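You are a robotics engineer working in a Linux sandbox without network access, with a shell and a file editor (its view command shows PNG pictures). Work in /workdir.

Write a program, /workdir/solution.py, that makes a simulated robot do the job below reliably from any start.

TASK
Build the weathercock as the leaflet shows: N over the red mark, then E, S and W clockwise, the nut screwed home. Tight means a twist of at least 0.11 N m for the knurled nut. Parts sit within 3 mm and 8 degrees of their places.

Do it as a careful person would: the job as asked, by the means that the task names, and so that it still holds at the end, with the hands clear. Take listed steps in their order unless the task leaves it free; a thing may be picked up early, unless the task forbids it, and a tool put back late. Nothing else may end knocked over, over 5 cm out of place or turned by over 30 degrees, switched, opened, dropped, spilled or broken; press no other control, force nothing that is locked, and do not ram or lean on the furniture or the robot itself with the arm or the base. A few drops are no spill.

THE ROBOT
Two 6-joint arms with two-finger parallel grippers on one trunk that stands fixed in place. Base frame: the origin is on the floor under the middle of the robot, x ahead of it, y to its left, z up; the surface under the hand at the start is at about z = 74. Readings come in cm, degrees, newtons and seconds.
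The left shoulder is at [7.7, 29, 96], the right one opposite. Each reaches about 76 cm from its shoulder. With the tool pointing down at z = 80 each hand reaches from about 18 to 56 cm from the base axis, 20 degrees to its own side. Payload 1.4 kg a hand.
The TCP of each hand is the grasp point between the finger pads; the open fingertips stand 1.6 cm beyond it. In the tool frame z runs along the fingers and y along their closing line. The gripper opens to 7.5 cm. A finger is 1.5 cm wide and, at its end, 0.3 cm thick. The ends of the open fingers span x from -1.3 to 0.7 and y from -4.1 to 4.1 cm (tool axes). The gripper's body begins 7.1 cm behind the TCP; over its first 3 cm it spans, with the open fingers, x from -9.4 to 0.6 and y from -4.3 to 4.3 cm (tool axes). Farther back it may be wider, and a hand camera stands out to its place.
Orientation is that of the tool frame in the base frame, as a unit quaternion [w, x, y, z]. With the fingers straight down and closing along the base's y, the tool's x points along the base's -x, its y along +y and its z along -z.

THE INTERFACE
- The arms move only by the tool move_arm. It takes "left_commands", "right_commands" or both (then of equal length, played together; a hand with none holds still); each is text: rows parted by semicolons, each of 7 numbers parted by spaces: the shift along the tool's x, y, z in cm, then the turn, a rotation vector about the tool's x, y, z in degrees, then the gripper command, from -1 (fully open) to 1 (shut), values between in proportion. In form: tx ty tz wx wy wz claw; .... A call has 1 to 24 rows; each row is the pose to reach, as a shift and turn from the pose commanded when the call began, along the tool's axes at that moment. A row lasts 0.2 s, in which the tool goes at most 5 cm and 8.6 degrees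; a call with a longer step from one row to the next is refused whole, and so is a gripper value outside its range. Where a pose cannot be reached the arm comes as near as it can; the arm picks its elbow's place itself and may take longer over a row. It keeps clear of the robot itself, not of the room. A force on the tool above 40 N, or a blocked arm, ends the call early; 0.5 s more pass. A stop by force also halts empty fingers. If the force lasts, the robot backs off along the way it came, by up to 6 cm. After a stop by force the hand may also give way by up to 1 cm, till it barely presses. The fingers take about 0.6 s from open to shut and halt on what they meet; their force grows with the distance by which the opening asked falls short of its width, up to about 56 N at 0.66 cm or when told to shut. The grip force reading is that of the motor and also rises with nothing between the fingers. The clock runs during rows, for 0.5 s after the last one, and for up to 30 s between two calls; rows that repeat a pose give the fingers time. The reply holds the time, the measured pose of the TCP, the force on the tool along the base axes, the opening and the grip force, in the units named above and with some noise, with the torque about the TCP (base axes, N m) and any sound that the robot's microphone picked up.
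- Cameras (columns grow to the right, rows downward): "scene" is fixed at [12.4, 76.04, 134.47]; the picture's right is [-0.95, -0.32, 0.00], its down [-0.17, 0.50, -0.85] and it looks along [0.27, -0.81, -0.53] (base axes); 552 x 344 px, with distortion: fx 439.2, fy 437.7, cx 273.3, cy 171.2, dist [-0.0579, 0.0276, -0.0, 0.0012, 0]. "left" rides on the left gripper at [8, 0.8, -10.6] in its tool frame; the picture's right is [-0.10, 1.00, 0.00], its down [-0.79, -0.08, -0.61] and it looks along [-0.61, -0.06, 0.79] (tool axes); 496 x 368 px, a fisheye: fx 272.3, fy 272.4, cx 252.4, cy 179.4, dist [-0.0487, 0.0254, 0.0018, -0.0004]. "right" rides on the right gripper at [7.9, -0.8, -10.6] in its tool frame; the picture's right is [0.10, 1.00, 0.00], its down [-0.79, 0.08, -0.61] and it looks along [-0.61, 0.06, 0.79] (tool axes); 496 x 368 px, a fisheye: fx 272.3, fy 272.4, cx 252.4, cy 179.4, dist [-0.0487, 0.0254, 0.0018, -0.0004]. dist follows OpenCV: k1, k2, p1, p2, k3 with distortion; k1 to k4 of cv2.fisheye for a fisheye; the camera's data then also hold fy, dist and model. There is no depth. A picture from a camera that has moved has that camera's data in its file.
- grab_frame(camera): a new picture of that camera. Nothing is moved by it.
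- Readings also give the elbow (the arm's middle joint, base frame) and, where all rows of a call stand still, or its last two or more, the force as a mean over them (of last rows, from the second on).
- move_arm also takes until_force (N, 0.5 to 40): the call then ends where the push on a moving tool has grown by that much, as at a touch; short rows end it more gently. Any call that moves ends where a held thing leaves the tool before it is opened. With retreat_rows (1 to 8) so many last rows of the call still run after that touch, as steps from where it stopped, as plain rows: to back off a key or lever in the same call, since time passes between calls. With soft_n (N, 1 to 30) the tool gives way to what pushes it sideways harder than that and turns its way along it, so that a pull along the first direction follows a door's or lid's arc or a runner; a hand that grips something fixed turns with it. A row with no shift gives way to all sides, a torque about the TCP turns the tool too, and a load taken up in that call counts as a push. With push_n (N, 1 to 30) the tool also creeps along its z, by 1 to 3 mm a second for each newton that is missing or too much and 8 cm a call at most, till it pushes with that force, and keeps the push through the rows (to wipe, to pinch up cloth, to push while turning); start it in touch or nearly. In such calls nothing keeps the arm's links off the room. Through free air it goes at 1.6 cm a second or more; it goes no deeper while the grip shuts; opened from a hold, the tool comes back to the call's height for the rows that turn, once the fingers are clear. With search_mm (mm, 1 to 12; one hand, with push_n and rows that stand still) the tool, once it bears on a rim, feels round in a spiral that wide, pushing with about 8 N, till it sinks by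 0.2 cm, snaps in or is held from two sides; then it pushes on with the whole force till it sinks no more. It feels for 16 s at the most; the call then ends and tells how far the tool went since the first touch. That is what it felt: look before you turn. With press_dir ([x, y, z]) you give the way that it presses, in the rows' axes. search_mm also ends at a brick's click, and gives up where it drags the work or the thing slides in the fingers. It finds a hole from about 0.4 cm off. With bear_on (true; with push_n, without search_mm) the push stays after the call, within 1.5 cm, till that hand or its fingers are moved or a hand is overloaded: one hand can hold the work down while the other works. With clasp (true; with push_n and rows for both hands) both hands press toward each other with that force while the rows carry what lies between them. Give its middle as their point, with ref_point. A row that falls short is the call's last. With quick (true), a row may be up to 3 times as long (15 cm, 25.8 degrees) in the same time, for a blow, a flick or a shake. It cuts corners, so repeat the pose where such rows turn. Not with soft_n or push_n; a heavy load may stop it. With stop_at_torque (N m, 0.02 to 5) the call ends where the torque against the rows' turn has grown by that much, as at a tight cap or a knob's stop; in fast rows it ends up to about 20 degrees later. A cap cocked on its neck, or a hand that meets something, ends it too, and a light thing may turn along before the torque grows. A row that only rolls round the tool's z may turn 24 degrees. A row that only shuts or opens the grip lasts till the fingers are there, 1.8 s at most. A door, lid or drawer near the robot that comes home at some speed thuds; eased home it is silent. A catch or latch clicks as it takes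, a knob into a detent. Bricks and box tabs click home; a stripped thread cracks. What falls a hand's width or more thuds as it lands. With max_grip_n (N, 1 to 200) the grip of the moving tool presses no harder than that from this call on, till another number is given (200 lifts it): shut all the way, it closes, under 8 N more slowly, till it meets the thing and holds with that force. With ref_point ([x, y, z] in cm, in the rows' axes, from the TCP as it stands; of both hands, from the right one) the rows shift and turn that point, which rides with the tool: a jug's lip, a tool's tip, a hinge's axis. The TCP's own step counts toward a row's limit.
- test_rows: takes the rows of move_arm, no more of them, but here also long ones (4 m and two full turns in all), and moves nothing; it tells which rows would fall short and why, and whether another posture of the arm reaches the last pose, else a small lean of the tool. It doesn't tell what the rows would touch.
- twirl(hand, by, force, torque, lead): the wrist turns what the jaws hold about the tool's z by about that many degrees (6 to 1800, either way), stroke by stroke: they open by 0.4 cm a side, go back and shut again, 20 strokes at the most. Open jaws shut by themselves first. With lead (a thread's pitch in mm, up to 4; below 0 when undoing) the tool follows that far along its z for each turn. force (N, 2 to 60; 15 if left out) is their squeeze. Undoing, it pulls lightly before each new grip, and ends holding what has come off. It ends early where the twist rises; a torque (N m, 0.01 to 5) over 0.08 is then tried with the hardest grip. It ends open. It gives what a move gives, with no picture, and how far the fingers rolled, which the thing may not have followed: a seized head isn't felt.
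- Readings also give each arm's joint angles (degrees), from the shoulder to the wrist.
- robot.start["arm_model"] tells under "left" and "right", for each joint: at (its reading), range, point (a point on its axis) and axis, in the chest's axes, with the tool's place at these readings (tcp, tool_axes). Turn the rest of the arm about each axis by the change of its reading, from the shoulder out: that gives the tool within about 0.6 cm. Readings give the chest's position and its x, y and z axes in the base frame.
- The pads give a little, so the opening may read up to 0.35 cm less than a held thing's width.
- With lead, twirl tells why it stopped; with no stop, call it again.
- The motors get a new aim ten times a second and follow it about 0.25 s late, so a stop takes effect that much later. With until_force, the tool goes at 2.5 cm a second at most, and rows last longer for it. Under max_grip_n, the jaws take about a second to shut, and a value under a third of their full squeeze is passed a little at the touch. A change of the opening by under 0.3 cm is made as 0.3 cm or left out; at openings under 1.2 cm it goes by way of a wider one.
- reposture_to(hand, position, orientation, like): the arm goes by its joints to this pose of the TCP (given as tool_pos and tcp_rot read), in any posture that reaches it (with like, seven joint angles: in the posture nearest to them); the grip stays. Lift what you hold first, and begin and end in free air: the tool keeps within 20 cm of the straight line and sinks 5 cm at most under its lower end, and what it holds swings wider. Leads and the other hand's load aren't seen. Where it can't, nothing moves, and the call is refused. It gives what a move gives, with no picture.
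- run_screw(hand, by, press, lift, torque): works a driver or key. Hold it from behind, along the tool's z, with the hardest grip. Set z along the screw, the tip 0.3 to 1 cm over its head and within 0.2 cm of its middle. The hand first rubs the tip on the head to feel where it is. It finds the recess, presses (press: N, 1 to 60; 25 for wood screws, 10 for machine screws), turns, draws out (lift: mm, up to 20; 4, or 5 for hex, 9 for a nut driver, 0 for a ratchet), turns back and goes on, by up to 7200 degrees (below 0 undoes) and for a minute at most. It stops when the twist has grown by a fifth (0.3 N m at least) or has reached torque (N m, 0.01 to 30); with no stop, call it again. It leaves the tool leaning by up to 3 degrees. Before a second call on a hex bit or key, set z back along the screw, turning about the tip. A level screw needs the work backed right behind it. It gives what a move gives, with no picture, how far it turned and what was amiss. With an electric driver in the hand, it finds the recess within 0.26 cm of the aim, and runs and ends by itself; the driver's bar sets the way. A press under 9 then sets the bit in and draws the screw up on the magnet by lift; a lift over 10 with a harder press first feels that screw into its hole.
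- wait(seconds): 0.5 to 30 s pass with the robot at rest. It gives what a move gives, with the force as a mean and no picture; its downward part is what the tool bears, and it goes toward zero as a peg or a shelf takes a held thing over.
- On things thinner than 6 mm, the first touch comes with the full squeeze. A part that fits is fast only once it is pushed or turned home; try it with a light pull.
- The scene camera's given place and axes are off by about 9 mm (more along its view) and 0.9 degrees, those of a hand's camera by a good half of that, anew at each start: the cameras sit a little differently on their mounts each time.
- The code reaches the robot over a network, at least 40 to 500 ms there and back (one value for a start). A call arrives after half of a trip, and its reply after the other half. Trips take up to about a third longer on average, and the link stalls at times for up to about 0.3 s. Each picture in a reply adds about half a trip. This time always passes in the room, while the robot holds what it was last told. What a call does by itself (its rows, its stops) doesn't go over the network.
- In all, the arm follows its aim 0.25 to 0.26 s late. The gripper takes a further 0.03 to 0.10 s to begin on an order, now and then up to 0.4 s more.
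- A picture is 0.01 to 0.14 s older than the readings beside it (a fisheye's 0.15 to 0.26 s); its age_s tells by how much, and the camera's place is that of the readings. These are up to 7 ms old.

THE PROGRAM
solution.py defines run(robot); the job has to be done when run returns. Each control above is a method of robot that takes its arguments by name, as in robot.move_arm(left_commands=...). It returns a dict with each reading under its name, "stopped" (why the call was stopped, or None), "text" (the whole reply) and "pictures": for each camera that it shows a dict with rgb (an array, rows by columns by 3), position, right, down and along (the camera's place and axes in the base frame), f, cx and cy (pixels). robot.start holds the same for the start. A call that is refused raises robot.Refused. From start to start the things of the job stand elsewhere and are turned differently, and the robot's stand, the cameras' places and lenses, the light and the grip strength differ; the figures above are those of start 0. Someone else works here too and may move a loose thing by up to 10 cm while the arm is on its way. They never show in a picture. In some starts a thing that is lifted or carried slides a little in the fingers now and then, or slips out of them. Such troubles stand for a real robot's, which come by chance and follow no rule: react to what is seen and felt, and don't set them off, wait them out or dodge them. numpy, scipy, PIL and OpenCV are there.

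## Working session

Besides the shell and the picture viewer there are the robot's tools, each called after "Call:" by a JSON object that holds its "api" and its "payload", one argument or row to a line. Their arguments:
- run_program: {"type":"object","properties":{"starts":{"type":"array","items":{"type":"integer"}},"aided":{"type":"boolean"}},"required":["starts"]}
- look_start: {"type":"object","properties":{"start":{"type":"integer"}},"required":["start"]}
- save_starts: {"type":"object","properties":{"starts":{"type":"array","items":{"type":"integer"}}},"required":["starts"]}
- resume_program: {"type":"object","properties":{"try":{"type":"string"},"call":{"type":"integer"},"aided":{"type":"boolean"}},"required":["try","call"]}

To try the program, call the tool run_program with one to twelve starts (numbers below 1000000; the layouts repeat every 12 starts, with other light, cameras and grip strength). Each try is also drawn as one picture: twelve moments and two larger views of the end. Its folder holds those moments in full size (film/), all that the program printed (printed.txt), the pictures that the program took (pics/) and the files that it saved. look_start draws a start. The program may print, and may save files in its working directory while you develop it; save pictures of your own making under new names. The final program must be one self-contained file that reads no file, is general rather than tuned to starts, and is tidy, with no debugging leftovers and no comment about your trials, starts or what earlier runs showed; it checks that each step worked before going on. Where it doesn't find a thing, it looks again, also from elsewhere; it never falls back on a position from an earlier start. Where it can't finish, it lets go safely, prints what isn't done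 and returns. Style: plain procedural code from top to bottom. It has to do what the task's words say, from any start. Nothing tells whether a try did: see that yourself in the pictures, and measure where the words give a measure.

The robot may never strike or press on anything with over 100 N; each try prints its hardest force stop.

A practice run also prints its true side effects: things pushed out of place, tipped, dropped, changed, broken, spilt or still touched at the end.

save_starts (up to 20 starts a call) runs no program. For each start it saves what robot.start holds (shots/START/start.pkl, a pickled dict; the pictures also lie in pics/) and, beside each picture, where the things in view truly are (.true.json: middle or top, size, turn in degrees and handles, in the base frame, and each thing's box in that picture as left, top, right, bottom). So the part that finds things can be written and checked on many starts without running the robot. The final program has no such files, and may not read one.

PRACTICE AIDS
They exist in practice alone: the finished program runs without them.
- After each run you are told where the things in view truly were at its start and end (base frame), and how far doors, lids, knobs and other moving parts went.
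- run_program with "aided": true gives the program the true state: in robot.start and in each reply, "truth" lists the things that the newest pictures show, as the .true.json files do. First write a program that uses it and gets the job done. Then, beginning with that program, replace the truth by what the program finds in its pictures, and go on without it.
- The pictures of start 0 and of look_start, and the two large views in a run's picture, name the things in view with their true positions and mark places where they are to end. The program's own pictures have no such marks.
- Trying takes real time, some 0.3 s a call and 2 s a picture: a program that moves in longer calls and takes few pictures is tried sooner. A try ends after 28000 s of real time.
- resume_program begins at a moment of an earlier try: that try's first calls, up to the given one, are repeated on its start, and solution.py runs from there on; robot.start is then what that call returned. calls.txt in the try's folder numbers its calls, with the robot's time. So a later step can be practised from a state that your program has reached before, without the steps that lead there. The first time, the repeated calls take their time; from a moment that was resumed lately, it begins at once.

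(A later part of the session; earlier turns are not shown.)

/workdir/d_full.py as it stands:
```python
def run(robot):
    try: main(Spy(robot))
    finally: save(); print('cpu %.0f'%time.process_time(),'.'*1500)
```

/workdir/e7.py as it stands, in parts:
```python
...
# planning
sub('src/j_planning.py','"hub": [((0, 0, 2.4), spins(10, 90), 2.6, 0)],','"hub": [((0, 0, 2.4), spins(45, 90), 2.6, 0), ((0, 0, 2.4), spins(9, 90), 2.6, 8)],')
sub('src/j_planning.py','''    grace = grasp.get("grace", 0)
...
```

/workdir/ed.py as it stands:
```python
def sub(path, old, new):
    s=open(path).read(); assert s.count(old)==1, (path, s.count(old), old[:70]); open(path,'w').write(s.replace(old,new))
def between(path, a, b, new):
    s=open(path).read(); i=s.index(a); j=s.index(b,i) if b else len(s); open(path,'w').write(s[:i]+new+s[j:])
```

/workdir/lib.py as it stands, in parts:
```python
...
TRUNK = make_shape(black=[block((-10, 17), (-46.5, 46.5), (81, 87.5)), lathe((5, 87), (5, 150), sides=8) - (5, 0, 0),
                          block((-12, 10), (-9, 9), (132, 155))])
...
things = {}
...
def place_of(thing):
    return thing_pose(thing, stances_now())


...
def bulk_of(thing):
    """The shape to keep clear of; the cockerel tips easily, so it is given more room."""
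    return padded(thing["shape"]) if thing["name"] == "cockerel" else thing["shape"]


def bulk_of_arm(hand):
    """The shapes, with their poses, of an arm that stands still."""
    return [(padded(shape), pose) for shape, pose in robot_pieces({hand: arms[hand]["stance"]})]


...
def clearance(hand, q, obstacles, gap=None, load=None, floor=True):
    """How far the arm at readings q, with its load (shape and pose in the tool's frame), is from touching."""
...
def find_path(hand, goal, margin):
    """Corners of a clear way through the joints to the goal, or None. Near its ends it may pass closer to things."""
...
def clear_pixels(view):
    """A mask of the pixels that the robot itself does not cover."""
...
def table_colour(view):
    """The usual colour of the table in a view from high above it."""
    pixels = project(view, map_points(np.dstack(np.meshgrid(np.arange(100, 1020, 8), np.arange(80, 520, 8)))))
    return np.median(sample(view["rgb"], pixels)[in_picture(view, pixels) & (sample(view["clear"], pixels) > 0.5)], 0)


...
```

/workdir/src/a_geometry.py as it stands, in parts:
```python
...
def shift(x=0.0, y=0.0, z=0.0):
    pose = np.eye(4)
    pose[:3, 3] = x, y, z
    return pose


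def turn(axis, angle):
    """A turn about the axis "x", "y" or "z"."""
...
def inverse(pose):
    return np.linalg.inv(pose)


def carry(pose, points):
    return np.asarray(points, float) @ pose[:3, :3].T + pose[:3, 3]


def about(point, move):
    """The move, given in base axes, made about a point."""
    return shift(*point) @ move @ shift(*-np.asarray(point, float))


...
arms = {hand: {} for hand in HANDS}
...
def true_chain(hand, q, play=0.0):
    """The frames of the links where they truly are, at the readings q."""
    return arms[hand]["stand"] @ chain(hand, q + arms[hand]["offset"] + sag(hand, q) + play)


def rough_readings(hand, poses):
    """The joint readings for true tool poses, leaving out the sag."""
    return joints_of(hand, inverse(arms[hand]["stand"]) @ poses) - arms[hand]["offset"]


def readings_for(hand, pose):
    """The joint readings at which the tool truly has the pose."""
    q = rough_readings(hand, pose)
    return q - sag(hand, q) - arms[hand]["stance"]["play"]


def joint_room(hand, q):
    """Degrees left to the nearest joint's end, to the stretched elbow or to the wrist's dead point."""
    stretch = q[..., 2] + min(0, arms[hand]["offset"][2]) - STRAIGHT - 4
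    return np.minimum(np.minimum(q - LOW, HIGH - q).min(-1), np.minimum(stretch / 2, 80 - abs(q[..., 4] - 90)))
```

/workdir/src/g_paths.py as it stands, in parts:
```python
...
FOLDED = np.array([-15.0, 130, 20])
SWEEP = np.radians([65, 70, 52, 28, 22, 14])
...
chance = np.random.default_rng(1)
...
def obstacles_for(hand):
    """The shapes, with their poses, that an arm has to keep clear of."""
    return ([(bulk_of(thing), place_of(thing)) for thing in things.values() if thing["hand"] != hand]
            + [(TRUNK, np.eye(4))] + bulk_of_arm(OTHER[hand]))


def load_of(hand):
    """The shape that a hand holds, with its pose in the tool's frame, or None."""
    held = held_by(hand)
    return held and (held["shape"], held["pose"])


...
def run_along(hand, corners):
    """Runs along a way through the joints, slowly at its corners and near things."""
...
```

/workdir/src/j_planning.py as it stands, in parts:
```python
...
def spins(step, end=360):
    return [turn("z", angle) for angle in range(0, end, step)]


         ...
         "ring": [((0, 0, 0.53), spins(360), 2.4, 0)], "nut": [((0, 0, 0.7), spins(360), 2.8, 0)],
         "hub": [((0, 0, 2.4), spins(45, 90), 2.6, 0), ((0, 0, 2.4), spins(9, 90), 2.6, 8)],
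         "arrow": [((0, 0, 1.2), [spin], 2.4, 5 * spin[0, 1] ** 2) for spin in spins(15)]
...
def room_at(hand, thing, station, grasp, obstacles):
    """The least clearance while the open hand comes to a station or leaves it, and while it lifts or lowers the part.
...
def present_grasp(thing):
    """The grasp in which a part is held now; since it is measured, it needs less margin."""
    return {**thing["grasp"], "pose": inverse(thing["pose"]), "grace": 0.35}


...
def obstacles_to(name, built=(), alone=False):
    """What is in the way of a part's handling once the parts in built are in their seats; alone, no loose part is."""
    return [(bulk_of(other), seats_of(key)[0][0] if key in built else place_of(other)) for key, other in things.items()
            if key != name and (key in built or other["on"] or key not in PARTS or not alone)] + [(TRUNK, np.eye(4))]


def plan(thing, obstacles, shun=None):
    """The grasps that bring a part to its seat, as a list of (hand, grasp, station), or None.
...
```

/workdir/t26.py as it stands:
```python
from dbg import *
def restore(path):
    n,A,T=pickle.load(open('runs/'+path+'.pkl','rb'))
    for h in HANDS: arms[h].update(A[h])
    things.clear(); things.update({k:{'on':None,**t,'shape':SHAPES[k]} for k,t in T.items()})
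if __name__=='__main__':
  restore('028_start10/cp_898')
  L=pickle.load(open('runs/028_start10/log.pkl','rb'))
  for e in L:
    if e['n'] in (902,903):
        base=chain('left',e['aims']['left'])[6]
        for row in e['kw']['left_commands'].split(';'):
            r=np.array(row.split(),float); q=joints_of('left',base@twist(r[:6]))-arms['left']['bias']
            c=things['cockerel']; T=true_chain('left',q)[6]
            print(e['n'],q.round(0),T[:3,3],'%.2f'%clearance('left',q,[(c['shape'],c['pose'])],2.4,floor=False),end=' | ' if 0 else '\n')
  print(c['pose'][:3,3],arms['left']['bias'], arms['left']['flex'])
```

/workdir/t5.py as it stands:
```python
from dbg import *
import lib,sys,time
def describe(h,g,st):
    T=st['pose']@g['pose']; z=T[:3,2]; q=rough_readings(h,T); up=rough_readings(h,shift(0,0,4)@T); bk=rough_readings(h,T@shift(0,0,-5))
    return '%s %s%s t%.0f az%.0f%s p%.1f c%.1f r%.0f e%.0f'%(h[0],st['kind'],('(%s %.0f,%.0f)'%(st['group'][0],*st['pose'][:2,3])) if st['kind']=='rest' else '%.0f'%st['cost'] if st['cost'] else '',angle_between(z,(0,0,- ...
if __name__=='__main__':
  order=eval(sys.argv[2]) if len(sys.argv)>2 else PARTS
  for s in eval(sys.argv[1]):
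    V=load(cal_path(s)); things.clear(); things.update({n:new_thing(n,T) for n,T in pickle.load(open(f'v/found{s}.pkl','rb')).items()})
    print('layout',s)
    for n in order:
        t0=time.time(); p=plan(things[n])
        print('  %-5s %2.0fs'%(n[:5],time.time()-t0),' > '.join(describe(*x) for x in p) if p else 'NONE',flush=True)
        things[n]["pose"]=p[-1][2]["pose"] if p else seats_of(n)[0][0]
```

```bash
cd /workdir && grep -hE "layout|FAILED|aside|Error|^ *[0-9]+s [A-Za-z ]+$| hub | arrow |^ +[0-9]{3}s" a.txt b.txt | cut -c1-150; for s in 4 7; do grep -B7 -m1 -E '!!|Trouble' runs/028_start$s/printed.txt | cut -c1-170; done
```

```text
layout 5
   44s hub l start t60 az-39 p2.4 c3.0 r31 e127 > l seat t60 az-2 p2.4 c3.0 r47 e96
    2s S
    4s cockerel aside r start t51 az49 p5.2 c0.0 r29 e61 > r rest(g 38,19) t51 az90 p5.2 c0.0 r30 e63
    4s arrow l start t56 az-73 p2.1 c9.0 r17 e38 > l seat t56 az18 p2.1 c9.0 r38 e74
layout 0
   36s hub l start t60 az-82 p2.4 c3.0 r29 e133 > l seat t60 az-47 p2.4 c3.0 r41 e85
    4s arrow r start t44 az89 p1.2 c3.3 r22 e133 > r seat t44 az-27 p1.2 c3.3 r23 e43
layout 1
   25s hub r start t60 az40 p2.4 c3.0 r24 e52 > r seat t60 az47 p2.4 c3.0 r43 e88
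    4s arrow l start t52 az-57 p1.2 c0.8 r44 e91 > l seat t52 az-68 p1.2 c0.8 r32 e62
layout 2
   26s hub l start t60 az3 p2.4 c3.0 r37 e119 > l seat t60 az0 p2.4 c3.0 r41 e84
    4s arrow r start t56 az62 p1.2 c5.5 r22 e61 > r seat t56 az-25 p1.2 c5.5 r21 e39
layout 3
   56s hub l start t60 az22 p2.4 c3.0 r48 e107 > l seat t60 az-43 p2.4 c3.0 r47 e95
layout 6
   30s ring aside l start t52 az-50 p0.5 c3.0 r26 e56 > l rest(g 38,-11) t52 az-54 p0.5 c3.0 r48 e100
   21s hub l start t60 az-19 p2.4 c3.0 r29 e129 > l seat t60 az-46 p2.4 c3.0 r51 e104
    6s arrow l start t44 az-139^ p2.1 c9.0 r26 e53 > l seat t44 az49^ p2.1 c9.0 r22 e38
layout 7
   19s hub l start t60 az-32 p2.4 c3.0 r40 e122 > l seat t60 az-1 p2.4 c3.0 r40 e82
    4s arrow l start t44 az1 p1.2 c0.8 r21 e45 > l seat t44 az-71 p1.2 c0.8 r23 e42
layout 8
   25s hub l start t60 az13 p2.4 c3.0 r49 e102 > l seat t60 az-46 p2.4 c3.0 r44 e90
    4s arrow r start t40 az75 p2.1 c6.8 r19 e137 > r seat t40 az49 p2.1 c6.8 r26 e48
layout 9
   16s hub l start t56 az7 p2.4 c3.0 r38 e80 > l seat t56 az1 p2.4 c3.0 r49 e98
    1s arrow l start t52 az13 p1.2 c0.8 r37 e77 > l seat t52 az-69 p1.2 c0.8 r35 e69
layout 10
    9s hub l start t60 az13 p2.4 c3.0 r45 e116 > l seat t60 az-44 p2.4 c3.0 r46 e94
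    4s arrow r start t44 az-42 p1.2 c3.3 r16 e144 > r seat t44 az66 p1.2 c3.3 r26 e48
layout 11
  [176] N r start t17 az23 p3.0 c4.0 r44 > r seat t90 az80 p3.0 c4.0 r10
  [182] seen 5.0 [-0.01  0.16 -0.01] [-0.   0.  -0.3] s0.61/258 like 0.93 T[37.9, -7.2, 74.6] y-159 t90
  [184] seen 2.0 [ 0.01  0.03 -0.03] [-0.1 -0.  -0.2] s0.60/527 like 0.92 T[37.9, -7.2, 74.6] y-159 t90
  [188] off [-0.04 -0.08 -0.02  0.15  0.22 -0.2 ] gap 0.48 0.5 [ 0.01 -0.11  0.02]
  [190] in hand 0.48 [-0.17  0.    0.25] [ 1.2 -2.1 -1. ] s0.75/190 like 0.95 T[37.9, -7.5, 78.6] y-158 t90
CHECKPOINT N 190
  [190] N r seat t91 az83 p3.0 c4.0 r7
!! call 191 stopped in row 10 (right hand): the held thing left the tool; the commanded pose is now the measured one []
  [155] down [ 0.01 -0.01 -0.02]
  [159] seated [ 0.01 -0.01 -0.07] [0.1 0.1 0.5] s0.84/455 like 0.89 T[54.0, 1.0, 82.5] y90 t0
CHECKPOINT hub 161
  [161] N l start t38 az-28 p0.1 c8.0 r23 > l rest(back 26,-5) t38 az-145 p0.1 c8.0 r30 > r rest(back 26,-5) t12 az130 p3.0 c4.0 r34 > r seat t90 az80 p3.0 c4.0 r10
  [164] seen 5.0 [ 0.08 -0.01  0.01] [0.  0.1 0.3] s0.72/161 like 0.85 T[65.8, 33.9, 74.6] y69 t90
  [166] seen 2.0 [0.06 0.01 0.01] [0.1 0.1 0. ] s0.72/330 like 0.82 T[65.8, 33.9, 74.6] y69 t90
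  [170] off [ 0.04 -0.02  0.05 -0.07  0.22 -0.2 ] gap 1.48 1.6 [-0.02 -0.06 -0.02]
!! call 171 stopped in row 6 (left hand): the held thing left the tool; the commanded pose is now the measured one []
```

```bash
cd /workdir && sleep 100; grep -hE "layout|FAILED|aside|Error|^ *[0-9]+s [A-Za-z ]+$|cockerel . start" a.txt b.txt | cut -c1-110 | tail -22; pkill -f t45.py; python3 - <<'E'
from ed import *
sub('src/j_planning.py','[((0, 0, 2.4), spins(45, 90), 2.6, 0), ((0, 0, 2.4), spins(9, 90), 2.6, 8)]','[((0, 0, 2.55), spins(45, 90), 2.6, 0), ((0, 0, 2.55), spins(9, 90), 2.6, 8)]')
E
./build.sh d_full.py; cat > t46.py <<'E'
from t26 import *
from t5 import describe
import time,resource
restore('030_start19/cp_410')
p=plan(things['W'],obstacles_to('W')); h,g,st=p[0]
goal=readings_for(h,st['pose']@g['pose']@shift(0,0,-5))
for m in (2.5,2.5):
    t0=time.time(); c=find_path(h,goal,m); print(m,time.time()-t0,c and len(c))
restore('030_start16/cp_130')
p=plan(things['hub'],obstacles_to('hub')); print([describe(*x) for x in p])
restore('030_start20/cp_97')
t=things['large ball']; t['regrasp']=False; p=plan(t,obstacles_to('large ball')); print([describe(*x) for x in p])
for sw in (0,-2,-4,-6,2):
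    g=present_grasp(t); g['pose']=inverse(about(carry(t['pose'],t['pivot']),turn('y',sw))@t['pose'])
    print(sw,room_at('right',t,p[0][2],g,obstacles_to('large ball')),clearance('right',rough_readings('right',p[0][2]['pose']@g['pose']),obstacles_to('large ball'),5.1,floor=False))
restore('030_start20/cp_84')
p=plan(things['large ball'],obstacles_to('large ball')); print([describe(*x) for x in p])
E
python3 t46.py
```

```text
    1s cockerel l start t61 az-90 p5.2 c0.0 r44 e92 > l seat t60 az-70 p5.2 c0.0 r32 e60
layout 3
    1s cockerel r start t47 az25 p5.2 c0.0 r34 e69 > r rest(base 28,-7) t47 az90 p5.2 c0.0 r30 e128 > l rest(b
    1s cockerel l start t57 az-90 p5.2 c0.0 r41 e119 > l seat t56 az-68 p5.2 c0.0 r31 e57
layout 4
layout 6
   30s ring aside l start t52 az-50 p0.5 c3.0 r26 e56 > l rest(g 38,-11) t52 az-54 p0.5 c3.0 r48 e100
    8s cockerel r start t21 az68 p5.2 c0.0 r41 e82 > r rest(base 38,-21) t21 az-54 p5.2 c0.0 r43 e101 > l rest
    1s cockerel l start t57 az-54 p5.2 c0.0 r37 e77 > l seat t56 az-71 p5.2 c0.0 r33 e62
layout 7
    4s cockerel r start t29 az90 p5.2 c0.0 r35 e71 > r rest(base 38,-21) t29 az-54 p5.2 c0.0 r43 e104 > l rest
    1s cockerel l start t61 az-54 p5.2 c0.0 r39 e81 > l seat t60 az-71 p5.2 c0.0 r29 e54
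layout 8
    6s cockerel r start t63 az53 p5.2 c0.0 r14 e31 > r rest(base 28,-7) t63 az90 p5.2 c0.0 r22 e138 > l rest(b
    1s cockerel l start t61 az-90 p5.2 c0.0 r39 e121 > l seat t60 az-71 p5.2 c0.0 r30 e56
layout 9
   10s cockerel r start t17 az-25 p5.2 c0.0 r45 e113 > r rest(base 38,-21) t17 az-54 p5.2 c0.0 r48 e100 > l re
    1s cockerel l start t57 az-54 p5.2 c0.0 r37 e76 > l seat t56 az-69 p5.2 c0.0 r32 e59
layout 10
    8s cockerel r start t25 az3 p5.2 c0.0 r45 e91 > r rest(base 38,-21) t25 az-54 p5.2 c0.0 r45 e102 > l rest(
    2s cockerel l start t61 az-54 p5.2 c0.0 r39 e81 > l seat t60 az-69 p5.2 c0.0 r32 e61
layout 11
2.5 7.291973829269409 5
2.5 15.457238674163818 None
['l start t56 az-7 p2.5 c0.8 r42 e88', 'l seat t56 az2 p2.5 c0.8 r34 e69']
['r seat t54 az69 p2.3 c4.8 r36 e75']
0 0.20670100055631868 -0.1426338311095492
-2 -1.0 -0.47182461133460407
-4 -1.0 -0.7807424790490973
-6 -1.0 -1.0496064882831355
2 0.48793433838055333 0.13793433838055336
['l start t44 az79^ p2.3 c0.8 r30 e58', 'l seat t44 az-92^ p2.3 c0.8 r7 e51']
```

```bash
cd /workdir && cat > t46.py <<'E'
from t26 import *
from t5 import describe
import time,resource
restore('030_start19/cp_410')
p=plan(things['W'],obstacles_to('W')); h,g,st=p[0]
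goal=readings_for(h,st['pose']@g['pose']@shift(0,0,-5)); start=arms[h]['q']
obs={k:[(bulk_of(o),place_of(o))] for k,o in things.items()}; obs['trunk']=[(TRUNK,np.eye(4))]; obs['left']=bulk_of_arm('left')
def show(a,b):
    for s in np.linspace(0,1,9):
        q=a+(b-a)*s; print('  ',q.round(0),true_chain(h,q)[6][:3,3].round(0),{k:round(float(clearance(h,q,o,floor=False)),1) for k,o in obs.items() if clearance(h,q,o,floor=False)<4},round(clearance(h,q,obs['leaflet']),1))
for H in (9,15):
    a,b=(readings_for(h,shift(0,0,H)@true_chain(h,e)[6]) for e in (start,goal)); print(H); show(a,b)
print('up'); show(goal,readings_for(h,shift(0,0,4)@true_chain(h,goal)[6]))
E
python3 t46.py
```

```text
9
   [ 65.  34.  94.  61. 130. -77.] [34. -4. 90.] {'trunk': 3.9} 8.0
   [ 61.  30.  98.  56. 124. -70.] [35. -5. 90.] {'trunk': 3.5} 8.0
   [ 57.  27. 101.  51. 117. -63.] [35. -7. 89.] {} 8.0
   [ 52.  23. 104.  47. 110. -56.] [35. -8. 89.] {} 8.0
   [ 48.  20. 107.  42. 103. -49.] [35. -8. 88.] {} 8.0
   [ 44.  16. 110.  38.  97. -41.] [35. -9. 88.] {} 8.0
   [ 40.  12. 113.  33.  90. -34.] [35. -9. 89.] {} 8.0
   [ 36.   9. 116.  28.  83. -27.] [36. -9. 90.] {} 8.0
   [ 32.   5. 119.  24.  76. -20.] [36. -9. 91.] {} 8.0
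15
   [ 65.  30.  87.  72. 130. -77.] [34. -4. 96.] {'trunk': 3.7} 8.0
   [ 61.  26.  90.  68. 124. -70.] [35. -5. 96.] {'trunk': 3.9} 8.0
   [ 56.  23.  92.  64. 117. -63.] [35. -7. 95.] {'trunk': 3.9} 8.0
   [ 52.  19.  95.  59. 110. -56.] [35. -8. 95.] {} 8.0
   [ 48.  16.  98.  55. 103. -49.] [35. -8. 94.] {} 8.0
   [ 44.  12. 100.  51.  96. -41.] [35. -9. 94.] {} 8.0
   [ 40.   9. 103.  46.  90. -34.] [35. -9. 95.] {} 8.0
   [ 36.   5. 106.  42.  83. -27.] [36. -9. 96.] {} 8.0
   [ 32.   2. 109.  38.  76. -20.] [36. -9. 97.] {} 8.0
up
   [ 32.  16. 130.   2.  76. -20.] [36. -9. 82.] {'W': 0.6} 6.7
   [ 32.  15. 130.   3.  76. -20.] [36. -9. 83.] {'W': 0.6} 7.2
   [ 32.  15. 129.   4.  76. -20.] [36. -9. 83.] {'W': 0.6} 7.7
   [ 32.  14. 129.   6.  76. -20.] [36. -9. 84.] {'W': 0.6} 8.0
   [ 32.  13. 128.   7.  76. -20.] [36. -9. 84.] {'W': 0.6} 8.0
   [ 32.  12. 128.   8.  76. -20.] [36. -9. 85.] {'W': 0.6} 8.0
   [ 32.  12. 127.   9.  76. -20.] [36. -9. 85.] {'W': 0.8} 8.0
   [ 32.  11. 127.  11.  76. -20.] [36. -9. 86.] {'W': 1.1} 8.0
   [ 32.  10. 126.  12.  76. -20.] [36. -9. 86.] {'W': 1.6} 8.0
```

```bash
cd /workdir && python3 - <<'E'
from ed import *
between('src/g_paths.py','def find_path(','def run_along(','''def find_path(hand, goal, margin):
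    """Corners of a clear way through the joints to the goal, or None. Near its ends it may pass closer to things."""
    start, obstacles, load = arms[hand]["q"], obstacles_for(hand), load_of(hand)
    ends = [(q, clearance(hand, q, obstacles, load=load) - 0.2) for q in (start, goal)]

    def free(a, b, enough=None):
        span, done = abs(b - a) @ SWEEP, 0.0
        while done < span:
            q = a + (b - a) * done / span
            needed = min(room + 0.08 * abs(q - end) @ SWEEP for end, room in ends) if enough is None else enough
            spare = clearance(hand, q, obstacles, load=load) - min(margin, needed)
            if spare < 0:
                return False
            done += 1.5 * spare + 1.5
        return True

    def straightened(path):
        corners = [0]
        while corners[-1] < len(path) - 1:
            first = corners[-1]
            corners.append(next(k for k in range(len(path) - 1, first, -1) if k == first + 1 or free(path[first], path[k])))
        return [path[k] for k in corners]

    if free(start, goal):
        return [start, goal]
    trees = [[[start]], [[goal]]]
    for (tree, (end, room)), height in itertools.product(zip(trees, ends), (4, 9, 15)):
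        q = readings_for(hand, shift(0, 0, height) @ true_chain(hand, end)[6])
        if joint_room(hand, q) > 2 and free(q, tree[-1][-1], room):
            tree.append(tree[-1] + [q])
    for out, back in itertools.product(*trees):
        if free(out[-1], back[-1]):
            return straightened(out + back[::-1])
    for attempt in range(1500):
        own, other = trees[attempt % 2], trees[1 - attempt % 2]
        wish = start + (goal - start) * chance.random()
        wish[1:4] += (FOLDED - wish[1:4]) * max(0.0, chance.uniform(-0.5, 1))
        wish += chance.normal(size=6) * (8 + attempt / 15)
        branch = min(own, key=lambda path: abs(path[-1] - wish) @ SWEEP)
        q = branch[-1] + (wish - branch[-1]) * min(1, chance.uniform(8, 32) / (abs(wish - branch[-1]) @ SWEEP))
        if joint_room(hand, q) > 2 and free(q, branch[-1]):
            own.append(branch + [q])
            meeting = min(other, key=lambda path: abs(path[-1] - q) @ SWEEP)
            if free(q, meeting[-1]):
                return straightened((own[-1] + meeting[::-1])[::1 - 2 * (attempt % 2)])
    return None


''')
E
./build.sh d_full.py; cat > t46.py <<'E'
from t26 import *
import time,resource
restore('030_start19/cp_410')
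p=plan(things['W'],obstacles_to('W')); h,g,st=p[0]
goal=readings_for(h,st['pose']@g['pose']@shift(0,0,-5))
t0=time.time(); c=find_path(h,goal,2.5); print(time.time()-t0,np.round(c))
# survey + calibration memory, finder with a letter on end
V=load('runs/030_start14/views.pkl')[:26]
for v in V: v['clear']=clear_pixels(v); v['table']=table_colour(v)
print(resource.getrusage(0).ru_maxrss//1024)
E
python3 t46.py; cat t4.py | head -20
```

```text
0.4044973850250244 [[ 65.  45.  99.  45. 130. -77.]
 [ 65.  40.  98.  51. 130. -77.]
 [ 32.   2. 109.  38.  76. -20.]
 [ 32.  10. 126.  12.  76. -20.]
 [ 32.  16. 130.   2.  76. -20.]]
211
from dbg import *
import sys,time,lib
lib.truth_all=lambda n:None
C={}
def _say(*a):
    if a[0]=='found': C[a[1]]=(float(a[3]),link['cands'])
lib.say=_say
for s in eval(sys.argv[1]):
    V=load(sys.argv[2]%s if len(sys.argv)>2 else cal_path(s))[:26]; P=pickle.load(open(f'v/poses{s%12}.pkl','rb')); t0=time.time(); C.clear()
    for n in ['foot','leaflet','rack']+PARTS: lose(n)
    survey(V); print('start',s,round(time.time()-t0), 'missing',[n for n in things if is_lost(things[n])]); o=[]
    for n,t in things.items():
        if is_lost(t): continue
        if n in P:
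            d=length(carry(t['pose'],t['pivot'])-carry(P[n],t['pivot'])); a=gap_between(t['pose'],P[n])[1]; a=0 if n in ROUND else wrap(a,90) if n=='hub' else a
            sc,cands=C[n]; mid=carry(t['pose'],t['pivot'])
            rival=max([w for w,c in cands if (length(carry(c['pose'],c['pivot'])-mid)<1.5)!=(c['name']==n) or c['name']==n and n not in ROUND+('hub',) and gap_between(c['pose'],t['pose'])[1]>30]+[0])
            o.append('%s %s%.1f/%.0f %.1f+%.1f'%(n[:5],'BAD ' if d>1.0 or abs(a)>6 else '',d,a,sc,sc-rival))
        else: o.append('%s %.1f'%(n,C[n][0]))
    print('  '+' | '.join(o),flush=True)
```

```bash
cd /workdir; ls; wc -l src/*.py solution.py; cat build.sh; cat d_full.py; free -m
```

```text
__pycache__
a.txt
all0.pkl
b.txt
build.sh
d_a.py
d_cal.py
d_full.py
dbg.py
design.py
dev_base.py
dev_cal.py
e2.py
e3.py
e4.py
e5.py
e6.py
e7.py
ed.py
explore_lib.py
fit3.pkl
fitk.py
fitk2.py
fitk3.py
kin.py
lag.py
layouts.py
lib.py
mk.sh
mont.py
pics
plot.py
poses0.pkl
rect.py
runs
sfm.py
sfm2.py
sheet.py
shots
solution.py
src
src_ctx6
src_ctx7
start0
t1.py
t10.py
t11.py
t12.py
t13.py
t14.py
t15.py
t16.py
t17.py
t18.py
t19.py
t2.py
t20.py
t21.py
t22.py
t23.py
t24.py
t25.py
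t26.py
t27.py
t28.py
t29.py
t3.py
t30.py
t31.py
t32.py
t33.py
t34.py
t35.py
t36.py
t4.py
t40.py
t41.py
t42.py
t43.py
t44.py
t44b.py
t45.py
t46.py
t47.py
t5.py
t6.py
t7.py
t8.py
t9.py
t_cal.py
t_cal2.py
t_cal3.py
t_fit.py
t_sheet.py
tune.py
v
   194 src/a_geometry.py
   164 src/b_motion.py
    71 src/c_camera.py
   169 src/d_shapes.py
   202 src/f_fitting.py
   156 src/g_paths.py
   227 src/h_calibration.py
   207 src/i_finding.py
   239 src/j_planning.py
    38 src/k_looking.py
   303 src/l_handling.py
    92 src/m_nut.py
   156 src/n_main.py
  2279 solution.py
  4497 total
#!/bin/bash
# ./build.sh            -> final program (lines ending in "# DBG" dropped);  ./build.sh tail.py -> program with a dev tail
cd /workdir
if [ -z "$1" ]; then cat src/*.py | grep -v '# DBG$' > solution.py; else cat src/*.py dev_base.py "$@" > solution.py; fi
cat src/*.py > lib.py
python3 -m py_compile solution.py
def run(robot):
    try: main(Spy(robot))
    finally: save(); print('cpu %.0f'%time.process_time(),'.'*1500)
               total        used        free      shared  buff/cache   available
Mem:            3984         313        3706          13         178        3671
Swap:              0           0           0
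```

```bash
cd /workdir; cat src/a_geometry.py src/b_motion.py src/c_camera.py
```

```text
"""Builds the weathercock with two arms that calibrate themselves from their hand cameras.

Lengths are in cm and angles in degrees. A pose is a 4 x 4 matrix in the base frame.
"""
import functools
import itertools
import math

import cv2
import numpy as np
from scipy import optimize, sparse
from scipy.spatial import ConvexHull
from scipy.spatial.transform import Rotation

TABLE = 74.0
HANDS = ("left", "right")
SIDE = {"left": 1, "right": -1}
OTHER = {"left": "right", "right": "left"}


class Failed(Exception):
    """A step did not work; the text says which and why."""


# ---------------------------------------------------------------- poses

def shift(x=0.0, y=0.0, z=0.0):
    pose = np.eye(4)
    pose[:3, 3] = x, y, z
    return pose


def turn(axis, angle):
    """A turn about the axis "x", "y" or "z"."""
    i, j = {"x": (1, 2), "y": (2, 0), "z": (0, 1)}[axis]
    c, s = math.cos(math.radians(angle)), math.sin(math.radians(angle))
    pose = np.eye(4)
    pose[i, i], pose[i, j], pose[j, i], pose[j, j] = c, -s, s, c
    return pose


def twist(step):
    """The pose of a shift (three numbers) and a rotation vector (three more)."""
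    pose = shift(*step[:3])
    pose[:3, :3] = cv2.Rodrigues(np.radians(np.array(step[3:], float)))[0]
    return pose


def untwist(pose):
    return np.r_[pose[:3, 3], Rotation.from_matrix(pose[:3, :3]).as_rotvec(degrees=True)]


def inverse(pose):
    return np.linalg.inv(pose)


def carry(pose, points):
    return np.asarray(points, float) @ pose[:3, :3].T + pose[:3, 3]


def about(point, move):
    """The move, given in base axes, made about a point."""
    return shift(*point) @ move @ shift(*-np.asarray(point, float))


def length(vectors):
    return np.linalg.norm(vectors, axis=-1)


def unit(vectors):
    return vectors / (length(vectors)[..., None] + 1e-12)


def wrap(angle, period=360.0):
    return (angle + period / 2) % period - period / 2


def heading(vector):
    return math.degrees(math.atan2(vector[1], vector[0]))


def angle_between(a, b):
    return math.degrees(math.acos(np.clip(unit(np.asarray(a, float)) @ unit(np.asarray(b, float)), -1, 1)))


def gap_between(a, b):
    """How far two poses are apart: distance and angle."""
    step = untwist(inverse(a) @ b)
    return length(step[:3]), length(step[3:])


def differ(a, b, distance, angle):
    """Whether two poses are farther apart than a distance or an angle."""
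    return max(np.divide(gap_between(a, b), (distance, angle))) > 1


def tool_pose(point, azimuth, tilt, roll=0.0):
    """The tool at a point, its fingers leaning by tilt from straight down toward the azimuth."""
    return shift(*point) @ turn("z", azimuth) @ turn("y", 180 - tilt) @ turn("z", roll)


# ---------------------------------------------------------------- the arms' kinematics

LOW = np.array([-148.0, -88, 2, -88, 2, -118])
HIGH = np.array([173.0, 118, 175, 88, 178, 118])
UPPER_ARM, FOREARM = 26.4, math.hypot(6, 24.5)
STRAIGHT = math.degrees(math.atan2(6, 24.5))
WRIST_TO_TOOL = shift(4.4, 0, 16.63)
LINK_MASS = np.array([1.4, 1.0, 0.45, 0.4, 0.7])
FLEX = np.array([0, 0.03, 0.07, 0.35, 0.75, 0])
SLACK = np.array([0, 0, 0, 0.12, 0, 0])
arms = {hand: {} for hand in HANDS}


def chain(hand, q):
    """The frames of the six joints and of the tool."""
    s = SIDE[hand]
    frames = [shift(6, 30 * s, 96) @ turn("z", -s * q[0])]
    frames.append(frames[-1] @ shift(2, 0, 0) @ turn("y", q[1]))
    frames.append(frames[-1] @ shift(0, 0, UPPER_ARM) @ turn("y", q[2]))
    frames.append(frames[-1] @ shift(-6, 0, 24.5) @ turn("y", q[3]))
    frames.append(frames[-1] @ shift(0, 0, 7.4) @ turn("x", -s * (q[4] - 90)))
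    frames.append(frames[-1] @ turn("z", -s * q[5]))
    frames.append(frames[-1] @ WRIST_TO_TOOL)
    return np.array(frames)


def joint_axes(hand, frames):
    s = SIDE[hand]
    return frames[np.arange(6), :3, [2, 1, 1, 1, 0, 2]] * np.array([-s, 1, 1, 1, -s, -s])[:, None]


def jacobian(hand, frames, point):
    """Shift of a point on the hand (rows 0 to 2) and its turn (rows 3 to 5) for a degree of each joint."""
    axes = joint_axes(hand, frames)
    return np.vstack([np.radians(np.cross(axes, point - frames[:6, :3, 3])).T, axes.T])


def joints_of(hand, poses):
    """The joint angles that give a tool pose or an array of them; beyond the reach the elbow is stretched."""
    s = SIDE[hand]
    x, y, z = np.moveaxis(poses[..., :3, :] @ np.r_[-WRIST_TO_TOOL[:3, 3], 1] - (6, 30 * s, 96), -1, 0)
    swing = np.arctan2(y, x)
    axes = np.moveaxis((poses[..., 0, :3] + 1j * poses[..., 1, :3]) * np.exp(-1j * swing)[..., None], -1, 0)
    pitch = np.arctan2(axes[2].real, poses[..., 2, 2])
    pitch = pitch + 2 * math.pi * (pitch < -0.5)
    out, up = np.hypot(x, y) - 2 - 7.4 * np.sin(pitch), z - 7.4 * np.cos(pitch)
    bend = np.arccos(np.clip((out ** 2 + up ** 2 - UPPER_ARM ** 2 - FOREARM ** 2) / (2 * UPPER_ARM * FOREARM), -1, 1))
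    shoulder = np.arctan2(out, up) - np.arctan2(FOREARM * np.sin(bend), UPPER_ARM + FOREARM * np.cos(bend))
    elbow = bend + math.radians(STRAIGHT)
    yaw = math.pi / 2 + s * np.arcsin(np.clip(axes[2].imag, -1, 1))
    roll = -s * np.arctan2(axes[0].imag, axes[1].imag)
    return np.degrees(np.stack([-s * swing, shoulder, elbow, pitch - shoulder - elbow, yaw, roll], -1))


def weight_torque(hand, q):
    """The torque of the arm's weight on each joint, in N m."""
    frames = chain(hand, q)
    at = frames[:, :3, 3]
    middles = np.vstack([(at[1:4] + at[2:5]) / 2, at[4], carry(frames[5], [0.5, 0, 7])])
    mass = np.triu(np.ones((6, 5)), -1) * LINK_MASS
    lever = mass @ middles - mass.sum(1)[:, None] * at[:6]
    axes = joint_axes(hand, frames)
    return 0.0981 * (lever[:, 0] * axes[:, 1] - lever[:, 1] * axes[:, 0])


def sag(hand, q):
    """How far the links hang past the motors under their weight."""
    torque = weight_torque(hand, q)
    return arms[hand]["flex"] * torque + arms[hand]["slack"] * np.tanh(torque / 0.03)


def true_chain(hand, q, play=0.0):
    """The frames of the links where they truly are, at the readings q."""
    return arms[hand]["stand"] @ chain(hand, q + arms[hand]["offset"] + sag(hand, q) + play)


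def rough_readings(hand, poses):
    """The joint readings for true tool poses, leaving out the sag."""
    return joints_of(hand, inverse(arms[hand]["stand"]) @ poses) - arms[hand]["offset"]


def readings_for(hand, pose):
    """The joint readings at which the tool truly has the pose."""
    q = rough_readings(hand, pose)
    return q - sag(hand, q) - arms[hand]["stance"]["play"]


def joint_room(hand, q):
    """Degrees left to the nearest joint's end, to the stretched elbow or to the wrist's dead point."""
    stretch = q[..., 2] + min(0, arms[hand]["offset"][2]) - STRAIGHT - 4
    return np.minimum(np.minimum(q - LOW, HIGH - q).min(-1), np.minimum(stretch / 2, 80 - abs(q[..., 4] - 90)))


# ---------------------------------------------------------------- moving

FRICTION = np.array([(0.29, 0.17, 0.1, 0.31, 0.42, 0.34), (0, 0.085, 0.07, 0.24, 0.4, 0)])
STIFFNESS = np.array([1.4, 1.4, 1.4, 0.175, 0.175, 0.175])
BACKLASH = 0.16
WIDEST = 7.5
link = {}


def take_stance(hand, play):
    """Notes how the arm stands now; pictures share that note till the arm moves again."""
    arm = arms[hand]
    arm["stance"] = {"q": arm["q"], "gap": arm["gap"], "play": play, "frames": true_chain(hand, arm["q"], play)}


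def read(reply, hand):
    """Takes an arm's readings out of a reply; the tool's position refines the rounded joint angles.

    The first joint has backlash: the arm's swing follows its motor only once that is taken up.
    """
    arm = arms[hand]
    q = np.array(reply[hand + "_joint angles"], float)[[0, 1, 3, 4, 5, 6]]
    frames = chain(hand, q)
    moves = jacobian(hand, frames, frames[6, :3, 3])[:3]
    miss = np.array(reply[hand + "_tool_pos"]) - frames[6, :3, 3]
    q += moves.T @ np.linalg.solve(moves @ moves.T + 0.01 * np.eye(3), miss)
    arm["motor"] = q.copy()
    q[0] = np.clip(arm.get("swing", q[0]), q[0] - BACKLASH, q[0] + BACKLASH)
    arm.update(q=q, swing=q[0], gap=reply[hand + "_finger_gap"], reply=reply)
    take_stance(hand, arm["stance"]["play"] if "stance" in arm else np.zeros(6))


def connect(robot):
    link["robot"] = robot
    take_as_stated(robot.start)
    for hand, arm in arms.items():
        read(robot.start, hand)
        arm.update(aim=arm["q"].copy(), way=np.zeros(6), bias=np.zeros(6), opening=WIDEST)


def tool(hand):
    """Where the tool truly is."""
    return arms[hand]["stance"]["frames"][6]


def send(hand, aims, **options):
    """Plays a list of joint aims as rows."""
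    arm = arms[hand]
    poses = [chain(hand, arm["aim"])[6]]
    steps = []
    for before, after in zip([arm["aim"]] + aims, aims):
        distance, angle = gap_between(poses[-1], chain(hand, after)[6])
        count = max(1, math.ceil(max(distance / 4.2, angle / 7.5)))
        for k in range(1, count + 1):
            steps.append(before + (after - before) * k / count)
            poses.append(chain(hand, steps[-1])[6])
    claw = 1 - 2 * arm["opening"] / WIDEST
    for first in range(0, len(steps), 24):
        rows = [np.r_[untwist(inverse(poses[first]) @ pose), claw] for pose in poses[first + 1:first + 25]]
        text = "; ".join(" ".join("%.4f" % value for value in row) for row in rows)
        try:
            reply = link["robot"].move_arm(**{hand + "_commands": text}, **options)
        except link["robot"].Refused as refusal:
            raise Failed("a move of the %s arm was refused (%s)" % (hand, refusal))
        read(reply, hand)
        arm["aim"] = steps[first + len(rows) - 1]
        if reply["stopped"] or any("out of reach" in key for key in reply):
            arm.update(aim=arm["motor"].copy(), way=np.zeros(6))
            raise Failed("the %s arm did not get there (%s)" % (hand, reply["stopped"] or "out of reach"))


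def friction(hand, q):
    """How far a joint's aim has to lead before it moves; that grows with the weight on it."""
    return FRICTION[0] + FRICTION[1] * abs(weight_torque(hand, q))


def follow(hand, path, push=0.0):
    """Runs through joint readings, each joint's aim leading by its friction in the way that it goes, and by push."""
    arm = arms[hand]
    here, way, lead, aims = arm["q"].copy(), arm["way"].copy(), arm["bias"] + push, []
    for q in path:
        moving = abs(q - here) > 0.025
        way = np.where(moving, np.sign(q - here), way)
        if not aims and (way != arm["way"]).any():
            aims.append(here + lead + 0.8 * friction(hand, here) * way)
        if moving[0] and way[0] * (here[0] - arm["swing"]) < 0:
            arm["swing"] = here[0]
        here = np.where(moving, q, here)
        aims.append(q + lead + friction(hand, q) * way)
    aims = [np.clip(aim, LOW + 0.3, HIGH - 0.3) for aim in aims]
    for aim in aims:
        aim[2] = max(aim[2], STRAIGHT + 3)
    arm["way"] = way
    send(hand, aims + aims[-1:])


def relax(hand):
    """Lets the arm stay where it is without pressing on anything."""
    follow(hand, [arms[hand]["q"]])


def push_down(hand, point, force):
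    """How far the joints' aims have to lead to press a point of the hand straight down with so many newtons."""
    return -0.01 * force * np.degrees(jacobian(hand, arms[hand]["stance"]["frames"], point)[2]) / STIFFNESS


def learn_bias(hand, share=1.0):
    """In free air, what the joints lag beyond their friction is a bias of the motors."""
    arm = arms[hand]
    arm["bias"] += share * (arm["aim"] - arm["q"] - friction(hand, arm["q"]) * arm["way"] - arm["bias"])


def eased(count):
    """Shares of a move that starts and ends gently."""
    return (1 - np.cos(math.pi * np.arange(1, count + 1) / count)) / 2


def between(start, end, share):
    return start @ twist(untwist(inverse(start) @ end) * share)


def glide(hand, pose, speed=6.0):
    """Moves the tool to a pose in a straight line, at about so many cm a second."""
    distance, angle = gap_between(tool(hand), pose)
    count = 1 + math.ceil(5 * max(distance, angle / 4) / speed)
    follow(hand, [readings_for(hand, between(tool(hand), pose, share)) for share in eased(count)])


def grip(hand, opening, force=200):
    """Opens or shuts the fingers, pressing with so many newtons at most; gives their gap."""
    arm = arms[hand]
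    arm["opening"] = opening
    send(hand, [arm["aim"]] * 3, max_grip_n=force)
    return arm["gap"]


def miss_of(pose, goal):
    """The shift and the turn, in base axes, that take a pose to the goal."""
    return np.r_[goal[:3, 3] - pose[:3, 3], untwist(goal @ inverse(pose))[3:]]


def nudge(hand, point, move):
    """Shifts and turns a point of the hand a little, by one step of the aims in which few joints turn back."""
    arm, slack = arms[hand], np.repeat((0.02, 0.4), 3)
    moves = jacobian(hand, arm["stance"]["frames"], point) / slack[:, None]
    risk = (0.14 * length(moves.T)) ** 2
    trials = [(way, *optimize.nnls(np.vstack([moves * way, 0.7 * np.eye(6)]), np.r_[move / slack, np.zeros(6)]))
              for way in np.array(list(itertools.product((-1, 1), repeat=6)))]
    way, steps, _ = min(trials, key=lambda trial: trial[2] ** 2 + risk @ (trial[0] != arm["way"]))
    aim = arm["aim"] + way * (steps + 0.8 * friction(hand, arm["q"]) * abs(way - arm["way"]))
    arm["way"] = way
    send(hand, [np.clip(aim, LOW + 0.3, HIGH - 0.3)] * 2)


def settle(hand, pose, within):
    """Creeps up on a pose; where something is in the way, the arm is left without pressing on it."""
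    for _ in range(4):
        miss = miss_of(tool(hand), pose)
        if length(miss[:3]) < within and length(miss[3:]) < 1.5:
            return
        nudge(hand, tool(hand)[:3, 3], miss)
    relax(hand)


# ---------------------------------------------------------------- the hand cameras

def take_as_stated(start):
    """Takes the arms to be as drawn, and each hand camera's lens and place to be as the first pictures state."""
    for hand, arm in arms.items():
        arm.update(stand=np.eye(4), offset=np.zeros(6), flex=FLEX.copy(), slack=SLACK.copy())
        picture = start["pictures"][hand]
        camera, given = shift(*picture["position"]), shift(*start[hand + "_tool_pos"])
        camera[:3, :3] = Rotation.from_matrix(np.c_[picture["right"], picture["down"], picture["along"]]).as_matrix()
        given[:3, :3] = Rotation.from_quat(np.roll(start[hand + "_tcp_rot"], -1)).as_matrix()
        arm["mount"] = inverse(given) @ camera
        arm["lens"] = {"focus": np.array([picture["f"], picture["fy"]]), "size": picture["rgb"].shape[1::-1],
                       "middle": np.array([picture["cx"], picture["cy"]]), "bend": np.array(picture["dist"])}


def bent(lens, angle):
    k, square = lens["bend"].tolist(), angle * angle
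    return 1 + square * (k[0] + square * (k[1] + square * (k[2] + square * k[3])))


def to_pixels(lens, points):
    """Where points, given in the camera's frame, show in its picture."""
    out = np.hypot(points[..., 0], points[..., 1]) + 1e-9
    angle = np.arctan2(out, points[..., 2])
    return lens["middle"] + lens["focus"] * points[..., :2] * (angle * bent(lens, angle) / out)[..., None]


def to_rays(lens, pixels):
    flat = (np.asarray(pixels, float) - lens["middle"]) / lens["focus"]
    out = length(flat) + 1e-9
    angle = out
    for _ in range(6):
        angle = out / bent(lens, angle)
    return np.concatenate([flat * (np.sin(angle) / out)[..., None], np.cos(angle)[..., None]], -1)


def project(view, points):
    return to_pixels(view["lens"], carry(inverse(view["camera"]), points))


def cast(view, pixels, height=TABLE):
    """Where the rays through pixels meet a level plane."""
    rays = to_rays(view["lens"], pixels) @ view["camera"][:3, :3].T
    eye = view["camera"][:3, 3]
    return eye + rays * ((height - eye[2]) / np.minimum(rays[..., 2], -1e-3))[..., None]


def sample(image, pixels):
    """The image's values at an array of pixels, which has two leading axes."""
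    return cv2.remap(np.asarray(image, np.float32), np.ascontiguousarray(pixels, np.float32), None, cv2.INTER_LINEAR)


def place_view(view):
    """Works out the arms' links and the view's camera from the readings, with the play that the joints had."""
    for hand, stance in view["stances"].items():
        stance["frames"] = true_chain(hand, stance["q"], stance["play"])
    view["camera"] = view["stances"][view["hand"]]["frames"][6] @ arms[view["hand"]]["mount"]


def stances_now():
    return {hand: arm["stance"] for hand, arm in arms.items()}


def look(hand):
    """A new view from the hand's camera."""
    rgb = link["robot"].grab_frame(camera=hand)["pictures"][hand]["rgb"]
    view = {"hand": hand, "rgb": rgb, "lens": arms[hand]["lens"], "table": arms[hand].get("table"), "stances": stances_now()}
    place_view(view)
    return view
```

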